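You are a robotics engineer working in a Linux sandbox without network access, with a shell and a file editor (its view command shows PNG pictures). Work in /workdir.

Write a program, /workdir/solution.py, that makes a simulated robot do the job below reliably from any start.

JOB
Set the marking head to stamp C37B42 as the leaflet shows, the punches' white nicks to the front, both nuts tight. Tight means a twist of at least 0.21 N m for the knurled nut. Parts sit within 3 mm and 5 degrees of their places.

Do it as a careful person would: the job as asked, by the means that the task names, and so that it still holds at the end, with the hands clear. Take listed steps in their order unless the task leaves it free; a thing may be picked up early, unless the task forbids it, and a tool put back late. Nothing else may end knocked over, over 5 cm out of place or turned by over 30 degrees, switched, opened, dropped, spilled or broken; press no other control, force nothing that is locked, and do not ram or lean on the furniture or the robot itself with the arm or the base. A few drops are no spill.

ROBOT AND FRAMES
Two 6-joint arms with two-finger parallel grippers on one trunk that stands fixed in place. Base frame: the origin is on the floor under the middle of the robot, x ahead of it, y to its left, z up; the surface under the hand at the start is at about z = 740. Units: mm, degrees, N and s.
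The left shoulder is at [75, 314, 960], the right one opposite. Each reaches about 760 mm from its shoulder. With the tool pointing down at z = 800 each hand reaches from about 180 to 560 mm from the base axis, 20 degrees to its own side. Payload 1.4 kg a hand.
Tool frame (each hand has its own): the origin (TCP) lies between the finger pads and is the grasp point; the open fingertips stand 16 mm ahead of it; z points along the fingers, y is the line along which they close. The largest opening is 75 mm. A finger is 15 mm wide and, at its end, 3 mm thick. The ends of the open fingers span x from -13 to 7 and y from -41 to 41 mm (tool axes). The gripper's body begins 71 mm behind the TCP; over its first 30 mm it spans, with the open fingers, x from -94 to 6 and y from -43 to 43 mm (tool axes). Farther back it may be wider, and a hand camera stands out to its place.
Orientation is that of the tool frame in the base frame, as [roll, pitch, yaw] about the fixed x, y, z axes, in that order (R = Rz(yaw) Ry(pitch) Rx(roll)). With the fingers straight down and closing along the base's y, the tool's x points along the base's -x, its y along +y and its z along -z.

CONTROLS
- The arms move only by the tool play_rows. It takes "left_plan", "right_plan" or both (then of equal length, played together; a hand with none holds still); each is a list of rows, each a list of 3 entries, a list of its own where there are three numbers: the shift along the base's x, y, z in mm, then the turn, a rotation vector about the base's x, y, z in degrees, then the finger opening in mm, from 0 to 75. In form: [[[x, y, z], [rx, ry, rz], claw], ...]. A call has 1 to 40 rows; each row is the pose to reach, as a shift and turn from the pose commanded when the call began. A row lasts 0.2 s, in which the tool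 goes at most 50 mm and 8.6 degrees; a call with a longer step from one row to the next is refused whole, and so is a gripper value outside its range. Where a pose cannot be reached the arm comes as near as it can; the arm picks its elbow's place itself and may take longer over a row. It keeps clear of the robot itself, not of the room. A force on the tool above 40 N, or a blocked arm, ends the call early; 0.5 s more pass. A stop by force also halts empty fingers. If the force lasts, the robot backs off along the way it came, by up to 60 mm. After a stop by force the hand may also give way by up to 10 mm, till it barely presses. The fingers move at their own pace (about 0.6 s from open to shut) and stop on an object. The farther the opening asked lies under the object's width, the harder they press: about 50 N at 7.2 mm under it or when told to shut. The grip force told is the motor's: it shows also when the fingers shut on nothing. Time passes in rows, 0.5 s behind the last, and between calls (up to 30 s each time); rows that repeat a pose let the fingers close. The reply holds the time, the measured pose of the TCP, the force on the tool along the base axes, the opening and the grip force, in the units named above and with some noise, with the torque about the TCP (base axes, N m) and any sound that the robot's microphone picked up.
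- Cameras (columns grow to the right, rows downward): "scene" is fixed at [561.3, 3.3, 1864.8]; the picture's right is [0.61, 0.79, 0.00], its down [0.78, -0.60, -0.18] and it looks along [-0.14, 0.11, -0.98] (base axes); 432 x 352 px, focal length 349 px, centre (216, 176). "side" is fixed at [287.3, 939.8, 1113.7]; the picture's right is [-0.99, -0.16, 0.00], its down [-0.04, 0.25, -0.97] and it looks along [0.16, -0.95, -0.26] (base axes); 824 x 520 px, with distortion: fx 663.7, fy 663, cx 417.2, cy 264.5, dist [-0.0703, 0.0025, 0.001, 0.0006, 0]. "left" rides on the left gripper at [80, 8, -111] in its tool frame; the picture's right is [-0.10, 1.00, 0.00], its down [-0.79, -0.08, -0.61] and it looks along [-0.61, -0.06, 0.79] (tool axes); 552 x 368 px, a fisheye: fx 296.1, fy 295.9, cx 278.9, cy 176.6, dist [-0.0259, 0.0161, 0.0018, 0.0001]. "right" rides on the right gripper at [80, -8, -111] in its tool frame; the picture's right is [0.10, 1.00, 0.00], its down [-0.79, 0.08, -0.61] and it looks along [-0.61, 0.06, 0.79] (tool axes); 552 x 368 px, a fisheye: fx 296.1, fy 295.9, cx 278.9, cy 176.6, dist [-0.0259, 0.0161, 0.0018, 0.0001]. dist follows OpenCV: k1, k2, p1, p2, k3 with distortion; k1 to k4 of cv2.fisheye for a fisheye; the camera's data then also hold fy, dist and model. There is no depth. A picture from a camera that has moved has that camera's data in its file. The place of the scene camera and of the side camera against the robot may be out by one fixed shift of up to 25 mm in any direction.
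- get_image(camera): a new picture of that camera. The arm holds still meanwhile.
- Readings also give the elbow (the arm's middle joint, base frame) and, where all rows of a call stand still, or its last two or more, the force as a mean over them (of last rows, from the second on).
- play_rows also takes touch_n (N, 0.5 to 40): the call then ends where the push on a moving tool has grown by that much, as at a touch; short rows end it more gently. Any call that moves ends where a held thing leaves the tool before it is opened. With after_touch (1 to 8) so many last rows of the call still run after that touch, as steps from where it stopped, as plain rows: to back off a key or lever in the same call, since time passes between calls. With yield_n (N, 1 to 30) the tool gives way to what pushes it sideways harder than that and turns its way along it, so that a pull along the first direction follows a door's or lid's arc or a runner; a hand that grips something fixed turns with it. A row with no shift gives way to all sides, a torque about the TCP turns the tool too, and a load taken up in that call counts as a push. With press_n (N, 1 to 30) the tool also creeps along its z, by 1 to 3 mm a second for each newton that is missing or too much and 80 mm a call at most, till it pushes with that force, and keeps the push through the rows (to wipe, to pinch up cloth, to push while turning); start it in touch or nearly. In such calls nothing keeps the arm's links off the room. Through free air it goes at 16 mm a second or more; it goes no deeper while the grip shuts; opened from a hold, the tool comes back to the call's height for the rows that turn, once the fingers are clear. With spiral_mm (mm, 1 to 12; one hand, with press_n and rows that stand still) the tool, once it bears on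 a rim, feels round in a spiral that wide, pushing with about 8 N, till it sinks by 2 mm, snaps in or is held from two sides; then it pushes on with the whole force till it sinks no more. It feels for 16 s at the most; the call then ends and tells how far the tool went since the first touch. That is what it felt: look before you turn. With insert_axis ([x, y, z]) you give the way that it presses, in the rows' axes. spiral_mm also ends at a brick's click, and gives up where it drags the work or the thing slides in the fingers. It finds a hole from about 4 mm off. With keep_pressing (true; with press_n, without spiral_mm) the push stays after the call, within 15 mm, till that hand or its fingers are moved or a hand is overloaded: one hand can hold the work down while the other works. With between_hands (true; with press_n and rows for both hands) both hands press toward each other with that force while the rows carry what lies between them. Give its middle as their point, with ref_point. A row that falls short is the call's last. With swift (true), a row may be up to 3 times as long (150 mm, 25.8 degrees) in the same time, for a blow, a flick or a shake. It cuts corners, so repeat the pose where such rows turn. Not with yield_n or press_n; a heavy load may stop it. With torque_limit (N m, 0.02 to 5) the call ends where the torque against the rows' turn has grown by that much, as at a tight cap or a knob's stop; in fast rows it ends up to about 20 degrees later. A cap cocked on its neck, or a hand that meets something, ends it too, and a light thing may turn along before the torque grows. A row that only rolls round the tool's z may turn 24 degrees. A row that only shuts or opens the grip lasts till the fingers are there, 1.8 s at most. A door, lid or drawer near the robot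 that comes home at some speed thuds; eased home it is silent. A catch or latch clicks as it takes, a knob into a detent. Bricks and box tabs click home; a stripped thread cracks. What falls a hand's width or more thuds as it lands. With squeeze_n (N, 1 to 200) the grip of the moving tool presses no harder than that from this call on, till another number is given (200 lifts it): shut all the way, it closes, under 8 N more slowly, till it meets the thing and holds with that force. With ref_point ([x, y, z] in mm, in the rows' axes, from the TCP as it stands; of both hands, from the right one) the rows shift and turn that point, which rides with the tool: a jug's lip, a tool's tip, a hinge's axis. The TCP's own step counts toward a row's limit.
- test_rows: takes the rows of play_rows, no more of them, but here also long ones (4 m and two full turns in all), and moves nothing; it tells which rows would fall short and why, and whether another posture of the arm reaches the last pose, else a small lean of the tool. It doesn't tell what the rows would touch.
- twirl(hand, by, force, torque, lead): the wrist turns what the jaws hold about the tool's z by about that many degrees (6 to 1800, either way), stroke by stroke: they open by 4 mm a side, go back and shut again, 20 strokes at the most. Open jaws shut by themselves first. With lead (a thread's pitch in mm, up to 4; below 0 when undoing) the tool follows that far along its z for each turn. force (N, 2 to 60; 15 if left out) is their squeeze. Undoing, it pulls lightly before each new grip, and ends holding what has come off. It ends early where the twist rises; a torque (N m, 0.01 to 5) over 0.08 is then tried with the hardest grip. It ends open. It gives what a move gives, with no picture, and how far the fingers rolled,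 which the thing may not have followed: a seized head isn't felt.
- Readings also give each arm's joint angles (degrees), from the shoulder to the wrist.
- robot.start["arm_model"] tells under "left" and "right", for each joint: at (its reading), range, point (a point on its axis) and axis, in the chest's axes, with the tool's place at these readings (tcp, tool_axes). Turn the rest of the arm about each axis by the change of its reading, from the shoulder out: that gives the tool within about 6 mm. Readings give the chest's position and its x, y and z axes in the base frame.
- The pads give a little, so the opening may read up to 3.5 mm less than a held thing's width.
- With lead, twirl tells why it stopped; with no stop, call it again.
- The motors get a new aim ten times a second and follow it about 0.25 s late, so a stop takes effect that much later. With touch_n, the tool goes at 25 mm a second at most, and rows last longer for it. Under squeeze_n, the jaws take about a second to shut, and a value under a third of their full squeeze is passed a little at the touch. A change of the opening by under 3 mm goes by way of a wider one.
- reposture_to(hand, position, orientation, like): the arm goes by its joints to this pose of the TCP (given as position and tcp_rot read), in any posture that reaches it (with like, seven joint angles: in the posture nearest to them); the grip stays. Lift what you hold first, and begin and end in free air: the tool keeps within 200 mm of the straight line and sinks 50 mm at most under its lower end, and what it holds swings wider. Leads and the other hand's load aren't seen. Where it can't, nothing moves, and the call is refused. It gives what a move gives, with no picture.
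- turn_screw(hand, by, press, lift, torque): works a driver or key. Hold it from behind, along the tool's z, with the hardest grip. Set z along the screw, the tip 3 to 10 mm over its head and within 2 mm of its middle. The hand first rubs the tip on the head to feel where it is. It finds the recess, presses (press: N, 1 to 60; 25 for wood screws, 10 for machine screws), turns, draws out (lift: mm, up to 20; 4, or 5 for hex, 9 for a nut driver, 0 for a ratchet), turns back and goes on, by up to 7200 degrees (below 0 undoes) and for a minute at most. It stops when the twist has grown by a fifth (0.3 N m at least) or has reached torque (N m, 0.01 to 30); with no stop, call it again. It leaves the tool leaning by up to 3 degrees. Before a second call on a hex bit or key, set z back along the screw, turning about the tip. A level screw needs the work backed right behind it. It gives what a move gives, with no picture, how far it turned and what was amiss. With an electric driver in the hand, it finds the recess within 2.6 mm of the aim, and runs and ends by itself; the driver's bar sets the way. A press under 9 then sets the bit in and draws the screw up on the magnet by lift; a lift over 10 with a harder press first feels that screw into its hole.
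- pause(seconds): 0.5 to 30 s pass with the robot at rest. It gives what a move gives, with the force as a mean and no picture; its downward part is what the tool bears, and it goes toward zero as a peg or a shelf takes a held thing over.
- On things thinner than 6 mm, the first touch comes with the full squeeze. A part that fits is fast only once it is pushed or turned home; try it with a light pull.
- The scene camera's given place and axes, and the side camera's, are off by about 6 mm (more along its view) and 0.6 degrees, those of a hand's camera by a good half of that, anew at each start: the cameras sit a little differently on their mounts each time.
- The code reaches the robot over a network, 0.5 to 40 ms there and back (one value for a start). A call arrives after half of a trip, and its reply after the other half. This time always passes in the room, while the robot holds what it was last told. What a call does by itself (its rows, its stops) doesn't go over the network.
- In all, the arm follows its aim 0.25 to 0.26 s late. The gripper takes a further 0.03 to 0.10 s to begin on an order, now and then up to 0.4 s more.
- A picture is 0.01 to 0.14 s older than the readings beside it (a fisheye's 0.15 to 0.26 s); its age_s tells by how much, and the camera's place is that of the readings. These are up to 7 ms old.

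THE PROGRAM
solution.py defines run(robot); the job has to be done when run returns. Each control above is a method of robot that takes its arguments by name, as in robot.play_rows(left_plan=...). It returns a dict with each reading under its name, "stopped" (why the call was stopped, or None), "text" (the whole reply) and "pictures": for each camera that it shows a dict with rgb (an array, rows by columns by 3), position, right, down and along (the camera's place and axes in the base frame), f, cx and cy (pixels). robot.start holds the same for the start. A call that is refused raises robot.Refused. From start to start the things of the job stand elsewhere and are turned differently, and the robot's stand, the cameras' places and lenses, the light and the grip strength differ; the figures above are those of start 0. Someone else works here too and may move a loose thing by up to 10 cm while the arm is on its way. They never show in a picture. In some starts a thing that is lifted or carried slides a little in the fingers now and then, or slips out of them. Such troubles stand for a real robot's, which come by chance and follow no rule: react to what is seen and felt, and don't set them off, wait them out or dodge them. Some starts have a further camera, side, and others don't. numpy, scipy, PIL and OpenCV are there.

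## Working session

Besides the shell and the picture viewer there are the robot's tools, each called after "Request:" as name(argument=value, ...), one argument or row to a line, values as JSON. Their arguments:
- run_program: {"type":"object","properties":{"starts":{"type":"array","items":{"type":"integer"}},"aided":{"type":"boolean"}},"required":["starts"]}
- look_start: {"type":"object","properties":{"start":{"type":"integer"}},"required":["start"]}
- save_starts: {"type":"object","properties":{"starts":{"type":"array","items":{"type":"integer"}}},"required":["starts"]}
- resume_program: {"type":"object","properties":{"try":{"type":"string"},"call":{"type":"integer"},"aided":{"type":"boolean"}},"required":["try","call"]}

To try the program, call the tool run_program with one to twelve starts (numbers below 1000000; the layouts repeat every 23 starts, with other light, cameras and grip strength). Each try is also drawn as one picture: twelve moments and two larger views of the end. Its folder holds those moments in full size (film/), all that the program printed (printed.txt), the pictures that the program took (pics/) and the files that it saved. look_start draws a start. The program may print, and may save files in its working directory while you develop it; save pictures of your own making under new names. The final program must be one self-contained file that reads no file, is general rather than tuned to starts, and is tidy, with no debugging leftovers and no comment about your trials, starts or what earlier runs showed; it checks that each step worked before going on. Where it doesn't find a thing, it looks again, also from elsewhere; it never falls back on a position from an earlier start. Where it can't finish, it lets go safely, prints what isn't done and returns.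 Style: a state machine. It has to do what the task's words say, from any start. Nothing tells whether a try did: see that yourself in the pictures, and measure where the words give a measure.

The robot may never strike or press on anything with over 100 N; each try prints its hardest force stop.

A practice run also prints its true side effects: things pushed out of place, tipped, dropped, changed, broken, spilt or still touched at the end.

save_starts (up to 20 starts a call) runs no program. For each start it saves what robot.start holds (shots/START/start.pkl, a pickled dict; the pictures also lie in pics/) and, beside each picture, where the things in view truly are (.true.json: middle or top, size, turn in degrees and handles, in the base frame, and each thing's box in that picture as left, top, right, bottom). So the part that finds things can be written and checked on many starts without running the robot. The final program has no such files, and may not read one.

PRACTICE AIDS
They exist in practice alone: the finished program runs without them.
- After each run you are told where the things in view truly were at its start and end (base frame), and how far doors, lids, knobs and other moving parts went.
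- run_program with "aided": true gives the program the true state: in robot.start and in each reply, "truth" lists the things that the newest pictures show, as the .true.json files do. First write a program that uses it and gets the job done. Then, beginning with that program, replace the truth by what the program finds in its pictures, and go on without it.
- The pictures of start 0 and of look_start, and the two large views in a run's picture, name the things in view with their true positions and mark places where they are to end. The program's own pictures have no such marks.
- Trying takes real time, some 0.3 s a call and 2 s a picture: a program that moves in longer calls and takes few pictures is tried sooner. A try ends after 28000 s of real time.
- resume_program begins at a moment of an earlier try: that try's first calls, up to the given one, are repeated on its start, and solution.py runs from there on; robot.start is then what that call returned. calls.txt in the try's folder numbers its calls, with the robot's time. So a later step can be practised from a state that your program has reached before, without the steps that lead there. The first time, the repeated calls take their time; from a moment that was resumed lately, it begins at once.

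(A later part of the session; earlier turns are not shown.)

```bash
cd /workdir && ls && wc -l src/*.py *.py && cat src/a_geom.py src/b_vision.py
```

```text
arm1.py
ba0.py
ba1.pkl
ba1.py
ba2.pkl
ba2.py
base.py
cam.py
dev1.py
devtail.py
exp1.py
exp_common.py
fing.py
g.pkl
geo.py
kin.py
kin0.py
lib.py
mont.py
pics
plot.py
runs
scene.pkl
scene_test.py
shots
show.py
solution.py
src
start0
t.py
tab.py
vw.py
   176 src/a_geom.py
   260 src/b_vision.py
   186 src/c_parts.py
   230 src/d_arm.py
   148 src/e_cell.py
    28 arm1.py
    26 ba0.py
    21 ba1.py
    31 ba2.py
    28 base.py
    22 cam.py
    32 dev1.py
    38 devtail.py
    42 exp1.py
    22 exp_common.py
    39 fing.py
    37 geo.py
    36 kin.py
    17 kin0.py
    11 lib.py
    16 mont.py
    11 plot.py
    19 scene_test.py
    15 show.py
  1102 solution.py
    13 t.py
    19 tab.py
    17 vw.py
  2642 total
"""Sets the marking head: six punches, two sleeves, the stripper plate, two nuts.

The overhead camera gives rough places. The hand cameras then fit wire models of
the parts to their pictures, which also calibrates the soft arms. A state machine
(class Job) fetches and fits each part in the leaflet's order and checks each step.
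Units are mm, degrees, N and N m; a pose is a 4 x 4 matrix.
"""
import itertools

import cv2
import numpy as np
from scipy.optimize import least_squares, linear_sum_assignment
from scipy.spatial.transform import Rotation

cv2.setNumThreads(1)

# ---------------------------------------------------------------- geometry

EX, EY, EZ = np.eye(3)


def turn(axis, degrees):
    """Pose(s) turned about the x, y or z axis (0, 1, 2)."""
    angle = np.radians(np.asarray(degrees, float))
    out = np.zeros(angle.shape + (4, 4))
    j, k = (axis + 1) % 3, (axis + 2) % 3
    out[..., axis, axis] = out[..., 3, 3] = 1
    out[..., j, j] = out[..., k, k] = np.cos(angle)
    out[..., k, j] = np.sin(angle)
    out[..., j, k] = -out[..., k, j]
    return out


def shift(*xyz):
    """Pose(s) shifted by a vector, or by its three parts."""
    vector = np.asarray(xyz[0], float) if len(xyz) == 1 else np.stack(np.broadcast_arrays(*xyz), -1)
    out = np.zeros(vector.shape[:-1] + (4, 4)) + np.eye(4)
    out[..., :3, 3] = vector
    return out


def pose_of(six):
    """Pose(s) from a shift and a rotation vector."""
    six = np.asarray(six, float)
    out = shift(six[..., :3])
    out[..., :3, :3] = Rotation.from_rotvec(six[..., 3:], degrees=True).as_matrix()
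    return out


def six_of(pose):
    spin = Rotation.from_matrix(pose[..., :3, :3]).as_rotvec(degrees=True)
    return np.concatenate([pose[..., :3, 3], spin], -1)


def inverse(pose):
    out = pose.copy()
    out[..., :3, :3] = np.swapaxes(pose[..., :3, :3], -1, -2)
    out[..., :3, 3:] = -out[..., :3, :3] @ pose[..., :3, 3:]
    return out


def place_of(pose):
    return pose[..., :3, 3]


def apply(pose, points):
    return points @ np.swapaxes(pose[..., :3, :3], -1, -2) + pose[..., None, :3, 3]


def nudged(pose, six):
    """The pose shifted, and turned about its own origin, in the parent's axes."""
    six = np.asarray(six, float)
    out = pose_of(six) @ pose
    out[..., :3, 3] = place_of(pose) + six[..., :3]
    return out


def between(start, end):
    """The nudge that leads from one pose to another."""
    six = six_of(end @ inverse(start))
    six[..., :3] = place_of(end) - place_of(start)
    return six


def yaw_of(pose):
    return np.degrees(np.arctan2(pose[..., 1, 0], pose[..., 0, 0]))


def lean_of(pose):
    return np.degrees(np.arccos(np.clip(pose[..., 2, 2], -1, 1)))


def upright(pose):
    return shift(place_of(pose)) @ turn(2, yaw_of(pose))


def norm(vectors):
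    return np.linalg.norm(vectors, axis=-1)


def unit(vectors):
    return vectors / (norm(vectors)[..., None] + 1e-12)


def lattice(*axes):
    return np.stack(np.meshgrid(*axes, indexing='ij'), -1).reshape(-1, len(axes)).astype(float)


def span(reach, step):
    count = int(round(reach / step))
    return np.arange(-count, count + 1) * float(step)


# -------------------------------------------------------------- kinematics

SIDE = {'left': 1.0, 'right': -1.0}
JOINT_LOW = np.array([-148.0, -88, 2, -88, 2, -118])
JOINT_HIGH = np.array([173.0, 118, 175, 88, 178, 118])
UPPER_ARM = 264.0
FOREARM = np.array([245.0, 0, 60])
WRIST_LINK = 74.0
SHOULDER_OFFSET = 20.0
WRIST_TO_TOOL = np.array([44.0, 0, 166.3])
TOOL_DOWN = np.diag([-1.0, 1, -1, 1])


def shoulder(hand):
    return np.array([60, 300 * SIDE[hand], 960.0])


def links(hand, q):
    """The frames behind each of the six joints, and the tool's."""
    q, side = np.asarray(q, float), SIDE[hand]
    frames = [shift(shoulder(hand)) @ turn(2, -side * q[..., 0])]
    for step in (shift(SHOULDER_OFFSET, 0, 0) @ turn(1, q[..., 1]),
                 shift(0, 0, UPPER_ARM) @ turn(1, q[..., 2] - 90),
                 shift(FOREARM) @ turn(1, q[..., 3] - 90),
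                 shift(0, 0, -WRIST_LINK) @ turn(0, side * (q[..., 4] - 90)),
                 turn(2, side * q[..., 5]),
                 TOOL_DOWN @ shift(WRIST_TO_TOOL)):
        frames.append(frames[-1] @ step)
    return frames


def forward(hand, q):
    return links(hand, q)[-1]


def joint_axes(hand, q):
    """A point on each joint's axis, and its direction."""
    frames, side = links(hand, q), SIDE[hand]
    local = (-side * EZ, EY, EY, EY, side * EX, side * EZ)
    return (np.stack([place_of(frame) for frame in frames[:6]], -2),
            np.stack([frame[..., :3, :3] @ axis for frame, axis in zip(frames, local)], -2))


def solve_joints(hand, tool):
    """Joint angles for tool pose(s), and the arm's length left over (below 0: out of reach)."""
    side, forearm = SIDE[hand], norm(FOREARM)
    wrist = place_of(tool) - tool[..., :3, :3] @ WRIST_TO_TOOL - shoulder(hand)
    heading = np.degrees(np.arctan2(wrist[..., 1], wrist[..., 0]))
    rest = turn(2, -heading) @ tool @ TOOL_DOWN
    pitch = np.arctan2(rest[..., 0, 2], rest[..., 2, 2])
    roll = -np.arcsin(np.clip(rest[..., 1, 2], -1, 1))
    spin = np.arctan2(rest[..., 1, 0], rest[..., 1, 1])
    out = norm(wrist[..., :2]) - SHOULDER_OFFSET + WRIST_LINK * np.sin(pitch)
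    up = wrist[..., 2] + WRIST_LINK * np.cos(pitch)
    length = np.hypot(out, up)
    bend = np.arccos(np.clip((length ** 2 - UPPER_ARM ** 2 - forearm ** 2) / (2 * UPPER_ARM * forearm), -1, 1))
    second = np.degrees(np.arctan2(out, up) - np.arctan2(forearm * np.sin(bend), UPPER_ARM + forearm * np.cos(bend)))
    third = np.degrees(bend + np.arctan2(FOREARM[2], FOREARM[0]))
    q = np.stack([-side * heading, second, third, np.degrees(pitch) - second - third + 180,
                  90 + side * np.degrees(roll), side * np.degrees(spin)], -1)
    return q, UPPER_ARM + forearm - length


# ------------------------------------------------------------------ vision

ANY, DARK, LIGHT, RED, BLUE, YELLOW = range(6)
TINTS = np.array([[0, 0, 0], [-1, 0, 0], [1, 0, 0], [0, 1, 0], [0, 0, -1], [0, 0.5, 0.87]], float)
GLARE = 0.58  # pixels by which a bright area spreads over a black one


class Edges:
    """Points on a model's edges, with the edge's direction, the way to its inner side and that side's tint."""

    def __init__(self, points, along, inward, tint, weight=1.0):
        self.points = np.asarray(points, float)
        self.along, self.inward = (np.broadcast_to(v, self.points.shape) for v in (along, inward))
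        self.tint, self.weight = (np.broadcast_to(v, len(self.points)) for v in (tint, weight))

    def fields(self):
        return self.points, self.along, self.inward, self.tint, self.weight

    def __len__(self):
        return len(self.points)

    def __getitem__(self, chosen):
        return Edges(*(field[chosen] for field in self.fields()))

    def moved(self, pose):
        axes = pose[:3, :3].T
        return Edges(apply(pose, self.points), self.along @ axes, self.inward @ axes, self.tint, self.weight)


def joined(parts):
    return Edges(*(np.concatenate(fields) for fields in zip(*(part.fields() for part in parts))))


def line(start, end, count, inward, tint, weight=1.0):
    start, end = np.array(start, float), np.array(end, float)
    share = (np.arange(count)[:, None] + 0.8) / (count + 0.6)
    return Edges(start + share * (end - start), unit(end - start), inward, tint, weight)


def rectangle(half_x, half_y, z, counts, tint, weight=1.0):
    sides = []
    for s in (-1, 1):
        sides.append(line((-half_x, s * half_y, z), (half_x, s * half_y, z), counts[0], -s * EY, tint, weight))
        sides.append(line((s * half_x, -half_y, z), (s * half_x, half_y, z), counts[1], -s * EX, tint, weight))
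    return joined(sides)


def circle(radius, z, count, tint, weight=1.0):
    outward = turn(2, np.arange(count) * 360 / count)[:, :3, 0]
    return Edges(radius * outward + z * EZ, np.cross(EZ, outward), -outward, tint, weight)


def box_edges(half_x, half_y, low, high, counts, tint, eye, crease=0.5):
    """A box as seen from eye: its outline with the tint inside, its creases with a smaller weight."""
    middle, half = (low + high) / 2 * EZ, np.array([half_x, half_y, (high - low) / 2])
    axes, parts = np.eye(3), []
    for i, a, b in itertools.product(range(3), (-1, 1), (-1, 1)):
        j, k = (i + 1) % 3, (i + 2) % 3
        faces = int(a * (eye - middle)[j] > half[j]) + int(b * (eye - middle)[k] > half[k])
        centre = middle + a * half[j] * axes[j] + b * half[k] * axes[k]
        if faces == 1 or (faces == 2 and crease):
            parts.append(line(centre - half[i] * axes[i], centre + half[i] * axes[i], counts[i],
                              -a * axes[j] - b * axes[k], *((tint, 1.0) if faces == 1 else (ANY, crease))))
    return joined(parts)


def flanks(radius, low, high, count, tint, eye, weight=1.0):
    """The two straight sides of an upright cylinder as seen from eye."""
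    toward = unit(eye * [1, 1, 0])
    ratio = min(radius / norm(eye[:2]), 0.99)
    sides = [ratio * toward + s * np.sqrt(1 - ratio ** 2) * np.cross(EZ, toward) for s in (-1, 1)]
    return joined([line(radius * out + low * EZ, radius * out + high * EZ, count, -out, tint, weight)
                   for out in sides])


class Solid:
    """A box, or with rounded a cylinder, standing on the xy plane of its pose."""

    def __init__(self, pose, half_x, half_y, low, high, rounded=False):
        self.pose = pose @ shift(0, 0, (low + high) / 2)
        self.back = inverse(self.pose)
        self.half = np.array([half_x, half_y, (high - low) / 2])
        self.rounded = rounded

    def distance(self, points):
        local = np.abs(points @ self.back[:3, :3].T + self.back[:3, 3])
        if self.rounded:
            beyond = np.stack([norm(local[..., :2]), local[..., 2]], -1) - self.half[1:]
        else:
            beyond = local - self.half
        return norm(np.maximum(beyond, 0)) + np.minimum(beyond.max(-1), 0)

    def hides(self, eye, points, margin=-0.3):
        start = apply(self.back, eye[None])[0]
        way = apply(self.back, points) - start + 1e-9
        half = self.half + margin
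        one, two = (-half - start) / way, (half - start) / way
        enter, leave = np.minimum(one, two).max(1), np.maximum(one, two).min(1)
        if self.rounded:
            square = (way[:, :2] ** 2).sum(1)
            nearest = -(way[:, :2] @ start[:2]) / square
            depth = np.sqrt(np.maximum(nearest ** 2 - (start[:2] @ start[:2] - half[0] ** 2) / square, 0))
            enter, leave = np.maximum(enter, nearest - depth), np.minimum(leave, nearest + depth)
        return (enter < leave) & (enter < 1) & (leave > 0)


def sample(image, pixels):
    pixels = np.asarray(pixels, np.float32)
    values = cv2.remap(image, pixels.reshape(len(pixels), -1, 2), None, cv2.INTER_LINEAR)
    return values.reshape(pixels.shape[:-1] + image.shape[2:])


class Fit:
    """A model's pose, the share of its visible edges found there, their number, and the pose's information."""

    def __init__(self, pose, share=0.0, count=0, information=None):
        self.pose, self.share, self.count, self.information = pose, share, count, information

    def good(self, share=0.6, count=20):
        return self.share >= share and self.count >= count


class View:
    """A picture with its lens and the camera's pose."""

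    def __init__(self, picture):
        self.rgb = np.asarray(picture['rgb'], np.uint8)
        self.focal = np.array([picture['f'], picture.get('fy', picture['f'])])
        self.centre = np.array([picture['cx'], picture['cy']]) - 0.5
        self.fisheye = picture.get('model') == 'fisheye'
        self.bend = np.asarray(picture.get('dist', np.zeros(5)), float)
        self.pose = shift(picture['position'])
        axes = np.transpose([picture['right'], picture['down'], picture['along']])
        self.pose[:3, :3] = Rotation.from_matrix(axes).as_matrix()
        smooth = cv2.GaussianBlur(self.rgb.astype(np.float32) / 255, (0, 0), 0.6)
        self.lab = cv2.cvtColor(smooth, cv2.COLOR_RGB2Lab)
        self.free = np.zeros(self.rgb.shape[:2], np.uint8)
        self.free[3:-3, 3:-3] = 255
        self.maps = {}

    def project(self, points):
        local = (points - place_of(self.pose)) @ self.pose[:3, :3]
        flat, k = local[..., :2], self.bend
        if self.fisheye:
            radius = np.hypot(flat[..., :1], flat[..., 1:]) + 1e-9
            angle = np.minimum(np.arctan2(radius, local[..., 2:]), 1.6)
            square = angle * angle
            flat = flat * (angle * (1 + square * (k[0] + square * (k[1] + square * (k[2] + square * k[3])))) / radius)
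        else:
            flat = flat / np.maximum(local[..., 2:], 1)
            square = np.minimum((flat * flat).sum(-1, keepdims=True), 2)
            flat = flat * (1 + square * (k[0] + square * k[1]))
        return flat * self.focal + self.centre

    def eye(self, pose):
        """The camera's place in a model's frame."""
        return place_of(inverse(pose) @ self.pose)

    def shows(self, points, solids=()):
        seen = sample(self.free, self.project(points)) > 250
        for solid in solids:
            seen &= ~solid.hides(place_of(self.pose), points)
        return seen

    def flat(self, image, pose, xs, ys):
        """The image as it lies on the xy plane of a pose; rows go with ys, columns with xs."""
        points = lattice(ys, xs, [0])[:, [1, 0, 2]]
        return sample(image, self.project(apply(pose, points)).reshape(len(ys), len(xs), 2))

    def trace(self, edges):
        """Where edge points fall in the picture, and their normals toward the inner side."""
        pixels = self.project(edges.points)
        along = unit(self.project(edges.points + 0.1 * edges.along) - pixels)
        normals = along[:, ::-1] * [1, -1]
        inward = ((self.project(edges.points + 0.1 * edges.inward) - pixels) * normals).sum(1, keepdims=True)
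        return pixels, np.where(inward < 0, -normals, normals)

    def seek(self, pixels, normals, tints, reach):
        """For each point, the offset along its normal of the likeliest edge, and that edge's contrast."""
        steps = span(reach + 1, 0.5)
        across = pixels[:, None] + steps[:, None] * normals[:, None]
        along = (normals[:, ::-1] * [1, -1])[:, None]
        profile = sum(sample(self.lab, across + k * along) for k in (-1.5, -0.5, 0.5, 1.5)) / 4
        slope = profile[:, 2:] - profile[:, :-2]
        contrast = norm(slope) * 60 / (profile[..., :1].mean(1) + 20)
        agrees = np.einsum('nsc,nc->ns', slope, TINTS[tints]) >= 0.15 * norm(slope) * (tints != ANY)[:, None]
        agrees &= sample(self.free, across[:, 1:-1]) > 250
        before, here, after = contrast[:, :-2], contrast[:, 1:-1], contrast[:, 2:]
        peak = (here >= before) & (here > after) & (here > 1.3) & agrees[:, 1:-1]
        offsets = steps[2:-2] + 0.25 * (before - after) / np.minimum(before - 2 * here + after, -1e-6)
        best = (peak * np.sqrt(here) / (1 + (1.5 * steps[2:-2] / reach) ** 2)).argmax(1)
        rows = np.arange(len(pixels))
        outer, inner = (profile[rows, (best + 2 + k).clip(0, len(steps) - 1), 0] for k in (-4, 4))
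        glare = GLARE * (inner - outer) / (inner + outer + 1)
        return (offsets[rows, best] + glare) * peak[rows, best], (here * peak)[rows, best]

    def fit(self, model, pose, spread, solids=(), reaches=(5, 3, 2), prior=None):
        """Moves a model onto the picture's edges. spread: how far it may be from prior, as a nudge."""
        prior = pose if prior is None else prior
        stiffness = np.diag(1 / np.square(np.asarray(spread, float)))
        for reach in reaches:
            edges = model(self.eye(pose))
            edges = edges[self.shows(apply(pose, edges.points), solids)]
            if len(edges) < 6:
                return Fit(pose)
            placed = edges.moved(pose)
            pixels, normals = self.trace(placed)
            offsets, contrast = self.seek(pixels, normals, edges.tint, reach)
            slide = np.einsum('nak,nk->na', self.project(placed.points[:, None] + 0.1 * np.eye(3))
                              - pixels[:, None], normals) / 0.1
            slopes = np.hstack([slide, np.radians(np.cross(placed.points - place_of(pose), slide))])
            trust = edges.weight * np.minimum(contrast / 5, 1) / 0.6 ** 2
            step, away = np.zeros(6), between(prior, pose)
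            for scale in np.geomspace(reach, 0.25 * reach, 6):
                weights = trust / (1 + ((offsets - slopes @ step) / scale) ** 2 / 2) ** 2
                information = slopes.T * weights @ slopes
                step = np.linalg.solve(information + stiffness, slopes.T * weights @ offsets - stiffness @ away)
            pose = nudged(pose, step)
        found = (contrast > 0) & (np.abs(offsets - slopes @ step) < 0.9)
        return Fit(pose, np.average(found, weights=edges.weight), len(edges), information)

    def edge_maps(self, blur):
        """For eight directions of the normal: how near each pixel is to such an edge, less the local clutter."""
        if blur not in self.maps:
            smooth = cv2.GaussianBlur(self.lab, (0, 0), 0.9)
            gain = (60 / (smooth[..., :1] + 20)) / 8
            dx, dy = (cv2.Sobel(smooth, cv2.CV_32F, *order) * gain for order in ((1, 0), (0, 1)))
            xx, yy, xy = (dx * dx).sum(2), (dy * dy).sum(2), (dx * dy).sum(2)
            angle, size = np.arctan2(2 * xy, xx - yy) / 2, np.sqrt(xx + yy) * 100
            ridge = cv2.Canny(np.int16(size * np.cos(angle)), np.int16(size * np.sin(angle)), 80, 140, L2gradient=True)
            maps = []
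            for k in range(8):
                chosen = (ridge > 0) & (self.free > 0) & (np.abs(np.sin(angle - k * np.pi / 8)) < 0.34)
                near = np.exp(-0.5 * (cv2.distanceTransform(np.uint8(~chosen), cv2.DIST_L2, 3).clip(0, 9 * blur) / blur) ** 2)
                maps.append((near - 0.6 * cv2.blur(near, (41, 41))) * (self.free > 0))
            self.maps[blur] = np.float32(maps)
        return self.maps[blur]

    def search(self, model, pose, nudges, spread, solids=(), blur=2.5, tries=4):
        """Tries the model at each nudge of pose, fits it from the likeliest ones and gives the best fit."""
        edges = model(self.eye(pose))
        edges = edges[np.linspace(0, len(edges) - 1, min(len(edges), 130)).astype(int)]
        normals = self.trace(edges.moved(pose))[1]
        direction = np.round(np.arctan2(normals[:, 1], normals[:, 0]) * 8 / np.pi).astype(int) % 8
        maps, poses, scores = self.edge_maps(blur), nudged(pose, nudges), []
        limit = np.array(self.free.shape[::-1]) - 1
        for first in range(0, len(poses), 500):
            pixels = (self.project(apply(poses[first:first + 500], edges.points)) + 0.5).astype(int).clip(0, limit)
            scores.append(maps[direction, pixels[..., 1], pixels[..., 0]] @ edges.weight)
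        scores = np.concatenate(scores)
        marks = self.project(apply(poses, edges.points[::len(edges) // 5]))
        fits = []
        for _ in range(tries):
            best = scores.argmax()
            fits.append(self.fit(model, poses[best], spread, solids, (2 * blur + 1, 4, 3, 2)))
            scores[norm(marks - marks[best]).mean(1) < 2.5 * blur] = -np.inf
        most = max(fit.count for fit in fits)
        return max(fits, key=lambda fit: fit.share * (fit.count / (most + 1)) ** 0.3)
```

```bash
cd /workdir && cat src/c_parts.py src/d_arm.py
```

```text
# --------------------------------------------------------------- the parts
# A part's frame lies in the middle of its underside, x along its length to the
# robot's right, y away from the robot. Models take the camera's place in that frame.

CODE = 'C37B42'
TABLE = 740.0
HEAD_TOP = 65.9
POCKET_DEPTH = 20.0
POCKETS = [shift((2.5 - i) * 19.6, 0, HEAD_TOP) for i in range(len(CODE))]  # from right to left
STUDS = [shift(82, 0, HEAD_TOP), shift(-82, 0, HEAD_TOP)]
STUD_HEIGHT = 32.0
BLOCK_DEPTH = 12.0
BLOCK_PLACES = [shift(x, y, 8) for y in (-26, 26) for x in span(80, 40)]
REST_HEIGHT = 14.0
PUNCH_HEIGHT, SLEEVE_HEIGHT, PLATE_HEIGHT, NUT_HEIGHT = 44.0, 16.0, 8.0, 14.6
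LEAFLET_LEAN = turn(0, 60)


def unhidden(edges, kind, eye):
    hidden = [solid.hides(eye, edges.points) for solid in solids_of(kind, np.eye(4))]
    return edges[~np.any(hidden, axis=0)]


def head_model(eye, filled=0):
    parts = [box_edges(98, 26, 34.4, HEAD_TOP, (24, 8, 4), ANY, eye),
             box_edges(74.3, 60, 0, 11.6, (14, 12, 2), BLUE, eye)]
    parts += [rectangle(8.4, 10.4, 0, (4, 4), DARK).moved(pocket) for pocket in POCKETS[filled:]]
    parts += [flanks(4, 0, 29, 8, ANY, eye - place_of(stud)).moved(stud) for stud in STUDS]
    return unhidden(joined(parts), 'head', eye)


def block_model(eye):
    return joined([box_edges(105, 55, 0, 20, (24, 12, 3), YELLOW, eye)]
                  + [rectangle(10, 12, BLOCK_DEPTH, (4, 3), DARK).moved(place) for place in BLOCK_PLACES])


def punch_model(eye):
    body = box_edges(8, 10, 0, 39, (5, 3, 14), DARK, eye, crease=0)
    return joined([body[body.points[:, 2] < 38.9],
                   line((-7, -10, 35.5), (7, -10, 35.5), 5, EZ, LIGHT),
                   line((-7, -10, 38.5), (7, -10, 38.5), 5, -EZ, LIGHT)])


def plate_model(eye):
    return joined([box_edges(98, 24, 0, PLATE_HEIGHT, (30, 8, 1), YELLOW, eye, crease=0.3),
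                   rectangle(58.8, 12, PLATE_HEIGHT, (20, 4), ANY)]
                  + [circle(4.5, PLATE_HEIGHT, 12, DARK).moved(shift(x, 0, 0)) for x in (-82, 82)])


def ring_model(eye, radius, bore, low, high, bevel, tint):
    top, foot = circle(radius - bevel, high, 36, tint), circle(radius, low, 36, tint)
    near = top.inward @ unit(eye * [1, 1, 0]) < 0
    return joined([top[~near], circle(radius - bevel, high, 36, ANY, 0.5)[near], foot[near],
                   circle(bore, high, 14, DARK), flanks(radius, low, high - bevel, 7, tint, eye)])


def sleeve_model(eye):
    return ring_model(eye, 11, 4.4, 0, SLEEVE_HEIGHT, 0, RED)


def nut_model(eye):
    return ring_model(eye, 14.9, 4.1, 4, NUT_HEIGHT, 0.8, ANY)


def leaflet_model(eye):
    return rectangle(210, 150, 0, (50, 36), LIGHT).moved(LEAFLET_LEAN @ shift(0, 150, 0))


MODELS = {'head': head_model, 'block': block_model, 'punch': punch_model, 'plate': plate_model,
          'sleeve': sleeve_model, 'nut': nut_model, 'leaflet': leaflet_model}


def solids_of(kind, pose):
    if kind == 'head':
        return ([Solid(pose, 98, 26, 34.4, HEAD_TOP), Solid(pose, 74.3, 60, 0, 11.6), Solid(pose, 22, 22, 0, 40, True)]
                + [Solid(pose @ stud, 4, 4, -2, STUD_HEIGHT, True) for stud in STUDS])
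    if kind == 'rest':
        return [Solid(pose, 74, 6, 0, 8)] + [Solid(pose @ shift(x, 0, 0), 6, 36, 0, REST_HEIGHT) for x in (-68, 68)]
    if kind == 'leaflet':
        return [Solid(pose @ LEAFLET_LEAN @ shift(0, 150, 0), 210, 150, -40, 0),
                Solid(pose @ shift(0, 100, 0), 210, 100, -10, 3)]
    sizes = {'block': (105, 55, 0, 20), 'punch': (8, 10, 0, 43), 'plate': (98, 24, 0, PLATE_HEIGHT),
             'sleeve': (11, 11, 0, SLEEVE_HEIGHT, True), 'nut': (15, 15, 3, NUT_HEIGHT, True)}
    return [Solid(pose, *sizes[kind])]


# --------------------------------------------------- finding parts on the bench

BENCH_X, BENCH_Y = (220, 860), (-620, 540)


def lying(kind, x, y, yaw=-90.0):
    return shift(x, y, TABLE + REST_HEIGHT * (kind == 'plate')) @ turn(2, yaw)


class BenchMap:
    """A view spread out on the bench, with its colours as log ratios to the bench's own."""

    def __init__(self, view, height, step, solids):
        self.step = step
        self.xs, self.ys = np.arange(*BENCH_X, step), np.arange(*BENCH_Y, step)
        coarse = np.linspace(*BENCH_Y, 290), np.linspace(*BENCH_X, 160)
        seen = view.shows(lattice(coarse[0][:145], coarse[1], [TABLE + height])[:, [1, 0, 2]], solids), \
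            view.shows(lattice(coarse[0][145:], coarse[1], [TABLE + height])[:, [1, 0, 2]], solids)
        self.seen = cv2.resize(np.uint8(seen).reshape(290, 160), (len(self.xs), len(self.ys))) > 0
        colour = np.log(view.flat(np.float32(view.rgb), shift(0, 0, TABLE + height), self.xs, self.ys) + 12)
        greenish = self.seen & (2 * colour[..., 1] - colour[..., 0] - colour[..., 2] > 0.06)
        colour -= np.median(colour[greenish] if greenish.any() else colour.reshape(-1, 3), axis=0)
        self.light = colour.mean(2)
        self.red, self.blue = colour[..., 0] - colour[..., 1], colour[..., 2] - colour[..., 1]

    def response(self, image, inside, around):
        return cv2.filter2D(np.float32(image), -1, np.float32(inside / inside.sum() - around / around.sum()))

    def bar_response(self, image, half_x, half_y, yaw):
        x, y = np.meshgrid(*[span(135, self.step)] * 2)
        local = np.abs(np.stack([x, y], -1) @ turn(2, yaw)[:2, :2])
        beyond = (local - [half_x, half_y]).max(-1)
        return self.response(image * self.seen, beyond < 0, (beyond > 3) & (beyond < 15))

    def disc_response(self, image, inner, outer):
        radius = np.hypot(*np.meshgrid(*[span(max(inner + outer), self.step)] * 2))
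        return self.response(image, *((radius >= low) & (radius <= high) for low, high in (inner, outer)))

    def peaks(self, response, least, apart, count):
        response = np.where(self.seen, response, -np.inf)
        for _ in range(count):
            row, column = np.unravel_index(response.argmax(), response.shape)
            if response[row, column] < least:
                return
            yield row, column
            response[np.hypot(self.ys[:, None] - self.ys[row], self.xs - self.xs[column]) < apart] = -np.inf


def ramp(values, low, high):
    return np.clip((values - low) / (high - low), 0, 1)


LYING_SPREAD = (15, 15, 0.5, 0.2, 0.2, 8)


def spot_leaflet(view):
    fit = view.search(leaflet_model, lying('leaflet', 780, -30),
                      lattice(span(140, 10), span(300, 12), [0], [0], [0], span(24, 3)), LYING_SPREAD, tries=8)
    return fit.pose if fit.good(0.4, 40) else None


def spot_bar(view, kind, solids):
    """The pose of the head, the block or the plate anywhere on the bench, or None."""
    bench = BenchMap(view, 18, 4, solids)
    if kind == 'head':
        image, half = ramp(bench.blue, 0.12, 0.3), (80, 64)
    elif kind == 'block':
        image, half = ramp(bench.red, 0.12, 0.28) * (bench.blue < 0.1), (105, 55)
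    else:
        image, half = ramp(bench.red - bench.blue, 0.2, 0.7) * ramp(-bench.blue, 0.05, 0.3), (98, 24)
    yaws = np.arange(-175, 0, 10)
    responses = np.array([bench.bar_response(image, *half, yaw) for yaw in yaws])
    nudges = lattice(span(24, 4), span(24, 4), [0], [0], [0], span(24 if kind == 'head' else 9, 3))
    best, best_merit = None, 0.0
    for row, column in bench.peaks(responses.max(0), 0.1, 70, 3):
        guess = lying(kind, bench.xs[column], bench.ys[row], yaws[responses[:, row, column].argmax()])
        fit = view.search(MODELS[kind], guess, nudges, LYING_SPREAD, solids, blur=1.5)
        merit = fit.share * responses[:, row, column].max()
        if fit.good(0.35, 40) and merit > best_merit:
            best, best_merit = upright(fit.pose), merit
    return best


def spot_rings(view, kind, solids):
    """The poses of what looks like sleeves or nuts anywhere on the bench, the likeliest first."""
    bench = BenchMap(view, 13, 2, solids)
    plain = -bench.disc_response(np.hypot(bench.red, bench.blue) < 0.09, (0, 1), (22, 30)) \
        + (np.hypot(bench.red, bench.blue) < 0.09)
    if kind == 'sleeve':
        redness = ramp(bench.red + np.minimum(bench.blue, 0), 0.15, 0.6)
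        response, least = bench.disc_response(redness, (0, 10), (17, 24)), 0.15
    else:
        grey = bench.disc_response((bench.red + bench.blue).clip(-0.3, 0.3), (0, 13), (19, 26))
        coloured = cv2.blur(np.abs(bench.red - bench.blue), (11, 11))
        hole = bench.disc_response(bench.light, (7, 11), (0, 3.5))
        response, least = np.sqrt(grey.clip(0) * hole.clip(0, 0.5)) * (coloured < 0.25), 0.06
    return [lying(kind, bench.xs[column], bench.ys[row])
            for row, column in bench.peaks(response * ramp(plain, 0.1, 0.45), least, 24, 4)]


# ---------------------------------------------------------------- the hands

WIDE_OPEN = 75.0
FINGER_HEEL = np.array([6, 0, 16.5])  # the fingertip's corner on the camera's side
# The fingers' outlines as the hand camera sees them, from the root over the tip; y counts from the pad.
FINGER_OUTLINES = np.array([
    [[3.1, 25.5, -63.4], [5.6, 23.7, -49.5], [5.9, 7.7, -11.4], [5.6, 2.9, 16.3],
     [4.4, 0.3, 17.2], [-8.8, -0.2, 13.3], [-55.3, 2.4, -39.8]],
    [[5.6, 25.4, -58.9], [5.9, 25.1, -53.3], [5.8, 7.6, -11.3], [5.5, 2.8, 16.5],
     [4.4, 0.2, 17.0], [-7.9, -0.3, 14.5], [-54.9, 2.2, -40.1]]])


def finger_outlines(hand, gap):
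    for outline, s in zip(FINGER_OUTLINES, (SIDE[hand], -SIDE[hand])):
        yield s, (outline + gap / 2 * EY) * [1, s, 1]


def finger_edges(hand, gap):
    side = SIDE[hand]
    parts = [line((7.8, side * (gap / 2 - 31), -64.3), (7.8, side * (gap / 2 - 14), -64.3), 10, -EZ, DARK)]
    for s, corners in finger_outlines(hand, gap):
        inward = (-s * EY, -s * EY, -s * EY, -EZ, s * EY, s * EY)
        parts += [line(*piece, DARK) for piece in zip(corners, corners[1:], (3, 14, 12, 2, 4, 16), inward)]
    return joined(parts)


def hand_points(gap):
    """Points on the fingers, the gripper's body, the wrist and the camera, in the tool's frame."""
    points = []
    for z in (16.5, 13, 9, 4, -2, -10, -20, -30, -40, -50, -60, -70):
        front = np.interp(z, (-60, -42, 16.5), (-94, -57, -8))
        thick = np.interp(z, (-50, -11.4, 16.5), (25, 7.7, 3))
        across = np.array([-gap / 2 - thick, -gap / 2, gap / 2, gap / 2 + thick])
        points.append(lattice(np.linspace(front, 6, 5), across, [z]))
    points.append(lattice(np.linspace(-94, 6, 6), span(43, 21.5), [-72, -100]))
    points.append(lattice([-100, -44, -8], [-40, 0, 40], [-140, -190]))
    points.append(lattice(np.linspace(0, 70, 8), [-12, 0, 12], [-112]))
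    points.append(apply(shift(88, 0, -120) @ turn(1, -37), lattice(span(13, 13), span(26, 8.7), span(13, 13))))
    return np.vstack(points)


def grasp(heel, yaw, lean):
    """The tool's pose in a part's frame: leaning back about the closing line, its lowest point as high as heel."""
    behind = -7.5 * np.cos(np.radians(1.5 * np.asarray(lean)))
    return shift(heel) @ turn(2, 90 + np.asarray(yaw)) @ shift(behind, 0, 0) @ turn(1, -lean) @ TOOL_DOWN @ shift(-FINGER_HEEL)


def clearance(tools, points, solids):
    """For each tool pose, the least distance of its points from the bench and the solids."""
    placed = apply(tools, points)
    least = placed[..., 2].min(-1) - TABLE
    middles = apply(tools, np.array([[0, 0, -80.0]]))
    for solid in solids:
        if solid.distance(middles).min() < 260:
            least = np.minimum(least, solid.distance(placed).min(-1))
    return least


# ----------------------------------------------------------------- the arms

STIFFNESS = np.radians([80, 80, 80, 10, 10, 10])  # N m per degree between command and reading
FLEX = np.array([0.09, 0.05, 0.09, 0.4, 0.4, 0.4])  # degrees per N m between reading and link
STICTION = np.array([0.3, 0.8, -0.6, 0.45, 0.5, 0.4])  # degrees of command that friction swallows
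LINK_MASSES = ((1, 1.2, (0, 0, 130)), (2, 0.85, (120, 0, 50)), (3, 0.45, (50, 0, -55)),
               (4, 0.35, (0, 0, 0)), (6, 0.7, (-40, 0, -95)))
SETTLING = (2.2, 1.8, 1.4, 1.1, 0.8, 0.5, 0.0)


class Trouble(Exception):
    """A step went wrong."""


class Arm:
    """One soft arm. Its commands carry a small tremor that keeps the joints from sticking."""

    def __init__(self, robot, hand):
        self.robot, self.hand = robot, hand
        self.offsets = np.zeros(6)  # link angles less readings, found with the camera
        self.lead = np.zeros(6)  # commands less readings at rest
        self.mount = None  # the camera in the tool's frame
        self.held, self.grip = None, None  # the held thing, and its pose in the tool's frame
        self.weight, self.weight_at = 0.0, np.zeros(3)
        self.opening = WIDE_OPEN
        self.read(robot.start)
        self.command, self.command_known = self.reading, False
        self.aim, self.effort = self.q, np.zeros(6)

    def read(self, reply):
        """Takes the readings; the tool's pose refines the coarser joint angles."""
        hand = self.hand
        self.gap = reply[f'{hand}_finger_gap']
        self.reading = shift(reply[f'{hand}_position'])
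        self.reading[:3, :3] = Rotation.from_euler('xyz', reply[f'{hand}_tcp_rot'], degrees=True).as_matrix()
        q = np.delete(reply[f'{hand}_joint angles'], 2)
        tool, (points, axes) = forward(hand, q), joint_axes(hand, q)
        slopes = np.hstack([0.4 * np.radians(np.cross(axes, place_of(tool) - points)), axes, np.eye(6)]).T
        misfit = np.r_[between(tool, self.reading) * [0.4, 0.4, 0.4, 1, 1, 1], np.zeros(6)]
        self.q = q + np.linalg.lstsq(slopes, misfit, rcond=None)[0]

    def torques(self, q, force, at):
        """Joint torques of a force at a point given in the tool's frame."""
        points, axes = joint_axes(self.hand, q)
        levers = np.cross(axes, apply(forward(self.hand, q), np.array([at], float)) - points) / 1000
        return (levers * np.asarray(force)[..., None, :]).sum(-1)

    def bending(self, q):
        """How far the links stand from the readings."""
        frames, (points, axes) = links(self.hand, q), joint_axes(self.hand, q)
        torque = self.torques(q, -self.weight * EZ, self.weight_at)
        for link, mass, centre in LINK_MASSES:
            levers = np.cross(axes, apply(frames[link], np.array([centre], float)) - points) / 1000
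            torque[..., :link + 1] -= 9.81 * mass * levers[..., :link + 1, 2]
        return self.offsets + FLEX * torque

    def tool_at(self, q):
        return forward(self.hand, q + self.bending(q))

    def tool(self):
        return self.tool_at(self.q)

    def part(self):
        return self.tool() @ self.grip

    def joints_for(self, tools):
        q = solve_joints(self.hand, tools)[0]
        return q - self.bending(q - self.offsets)

    def room(self, tools):
        """Degrees left to the nearest joint limit or to a straight elbow."""
        q, spare = solve_joints(self.hand, tools)
        q = q - self.offsets
        return np.minimum(np.minimum(q - JOINT_LOW, JOINT_HIGH - q).min(-1), q[..., 2] - 21 + np.minimum(spare, 0))

    def take_command(self):
        """Makes the commanded pose known, by naming it outright. Needs free air."""
        if not self.command_known:
            pose = forward(self.hand, self.aim + self.lead + self.effort)
            angles = Rotation.from_matrix(pose[:3, :3]).as_euler('xyz', degrees=True)
            self.read(self.robot.reposture_to(hand=self.hand, position=place_of(pose).tolist(), orientation=angles.tolist(),
                                              like=np.insert(self.q, 2, 0).tolist()))
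            self.command, self.command_known = pose, True

    def play(self, path, tremor=0.0, torque=0.0, opening=None):
        """Follows joint angles, a row each, bearing the load and exerting the joint torques."""
        path = np.asarray(path)
        efforts = (self.torques(path, self.weight * EZ, self.weight_at) + torque) / STIFFNESS
        swing = (np.asarray(tremor) * (-1.0) ** np.arange(len(path), 0, -1))[:, None] * STICTION
        poses = forward(self.hand, np.clip(path + self.lead + efforts - swing, JOINT_LOW + 1, JOINT_HIGH - 1))
        openings = np.broadcast_to(self.opening if opening is None else opening, len(path))
        self.aim, self.effort, self.opening = path[-1], efforts[-1], float(openings[-1])
        for first in range(0, len(poses), 40):
            piece = poses[first:first + 40]
            rows = [[step[:3].tolist(), step[3:].tolist(), float(gap)]
                    for step, gap in zip(between(self.command, piece), openings[first:])]
            reply = self.robot.play_rows(**{f'{self.hand}_plan': rows})
            self.read(reply)
            self.command = piece[-1]
            if reply['stopped'] or 'out of reach' in reply['text']:
                self.command, self.command_known = self.reading, False
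                self.aim, self.effort = self.q, np.zeros(6)
                raise Trouble(f"the {self.hand} arm stopped: {reply['stopped'] or 'out of reach'}")

    def line_to(self, tool, step):
        """Joint angles along the straight way from the present aim to a tool pose."""
        if self.room(tool) < 1.5:
            raise Trouble(f'the {self.hand} arm cannot reach')
        start = self.tool_at(self.aim)
        way = between(start, tool)
        count = int(max(norm(way[:3]) / step, norm(way[3:]) / min(step, 5.0)) + 1)
        return self.joints_for(nudged(start, np.arange(1, count + 1)[:, None] / count * way))

    def glide(self, tool, step=6.0, tremor=1.0):
        """Goes straight to a tool pose and comes to rest there."""
        path = self.line_to(tool, step)
        self.play(np.vstack([path] + [path[-1]] * 4), tremor * np.r_[np.ones(len(path)), 1.2, 0.9, 0.6, 0])

    def miss(self):
        """The way from the aim to the tool's place."""
        return place_of(self.tool()) - place_of(self.tool_at(self.aim))

    def settle(self, tool, within=1.0, tries=3):
        """Goes straight to a tool pose in free air, and corrects the command till the tool is there."""
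        for _ in range(tries):
            path = self.line_to(tool, 8.0)[:-1]
            self.play(np.vstack([path] + [self.joints_for(tool)] * len(SETTLING)), np.r_[np.ones(len(path)), SETTLING])
            miss = self.miss()
            self.lead += (0.7 if norm(miss) > 3 else 0.3) * np.clip(self.aim - self.q, -1, 1)
            if norm(miss * [1, 1, 0.6]) < within:
                return

    def set_fingers(self, opening, rows=3):
        self.play([self.aim] * rows, opening=opening)

    def carry(self, path, opening=None):
        """Follows joint waypoints, starting and stopping gently."""
        fine = np.vstack([np.linspace(a, b, 20) for a, b in zip(path, path[1:])])
        tools = forward(self.hand, fine)
        steps = between(tools[:-1], tools[1:])
        rows = np.r_[0, np.cumsum(np.maximum(norm(steps[:, :3]) / 36, norm(steps[:, 3:]) / 7.5) + 1e-6)]
        share = np.linspace(0, 1, int(1.35 * rows[-1]) + 3)[1:]
        eased = rows[-1] * (share - 0.05 * np.sin(2 * np.pi * share))
        self.play(np.transpose([np.interp(eased, rows, angles) for angles in fine.T]), opening=opening)

    def picture(self):
        """The hand camera's view, without the gripper."""
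        view = View(self.robot.get_image(camera=self.hand)['pictures'][self.hand])
        if self.mount is None:
            self.find_mount(view)
        view.pose = self.mount
        covered = np.zeros_like(view.free)
        shapes = [np.vstack([corners, [[-94, corners[-1, 1], -62], [6, corners[-1, 1], -66]]])
                  for _, corners in finger_outlines(self.hand, self.gap)]
        for shape in shapes + [lattice([-94, 8], span(60, 15), [-62, -140])]:
            cv2.fillConvexPoly(covered, cv2.convexHull(np.int32(view.project(shape) + 0.5)), 255)
        view.free[cv2.dilate(covered, np.ones((7, 7))) > 0] = 0
        view.pose = self.tool() @ self.mount
        return view

    def find_mount(self, view):
        """Finds how the camera sits on the hand, from the open fingers' outline."""
        view.pose = inverse(self.reading) @ view.pose
        lens = shift(place_of(view.pose))
        edges = finger_edges(self.hand, self.gap).moved(inverse(lens))
        fit = view.search(lambda eye: edges, lens, lattice(span(12, 1.5), span(9, 1.5), span(12, 3), [0], [0], [0]),
                          (4, 4, 4, 0.15, 0.15, 0.15))
        if not fit.good(0.7):
            raise Trouble(f'the {self.hand} camera does not show its fingers')
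        self.mount = lens @ inverse(fit.pose) @ view.pose
```

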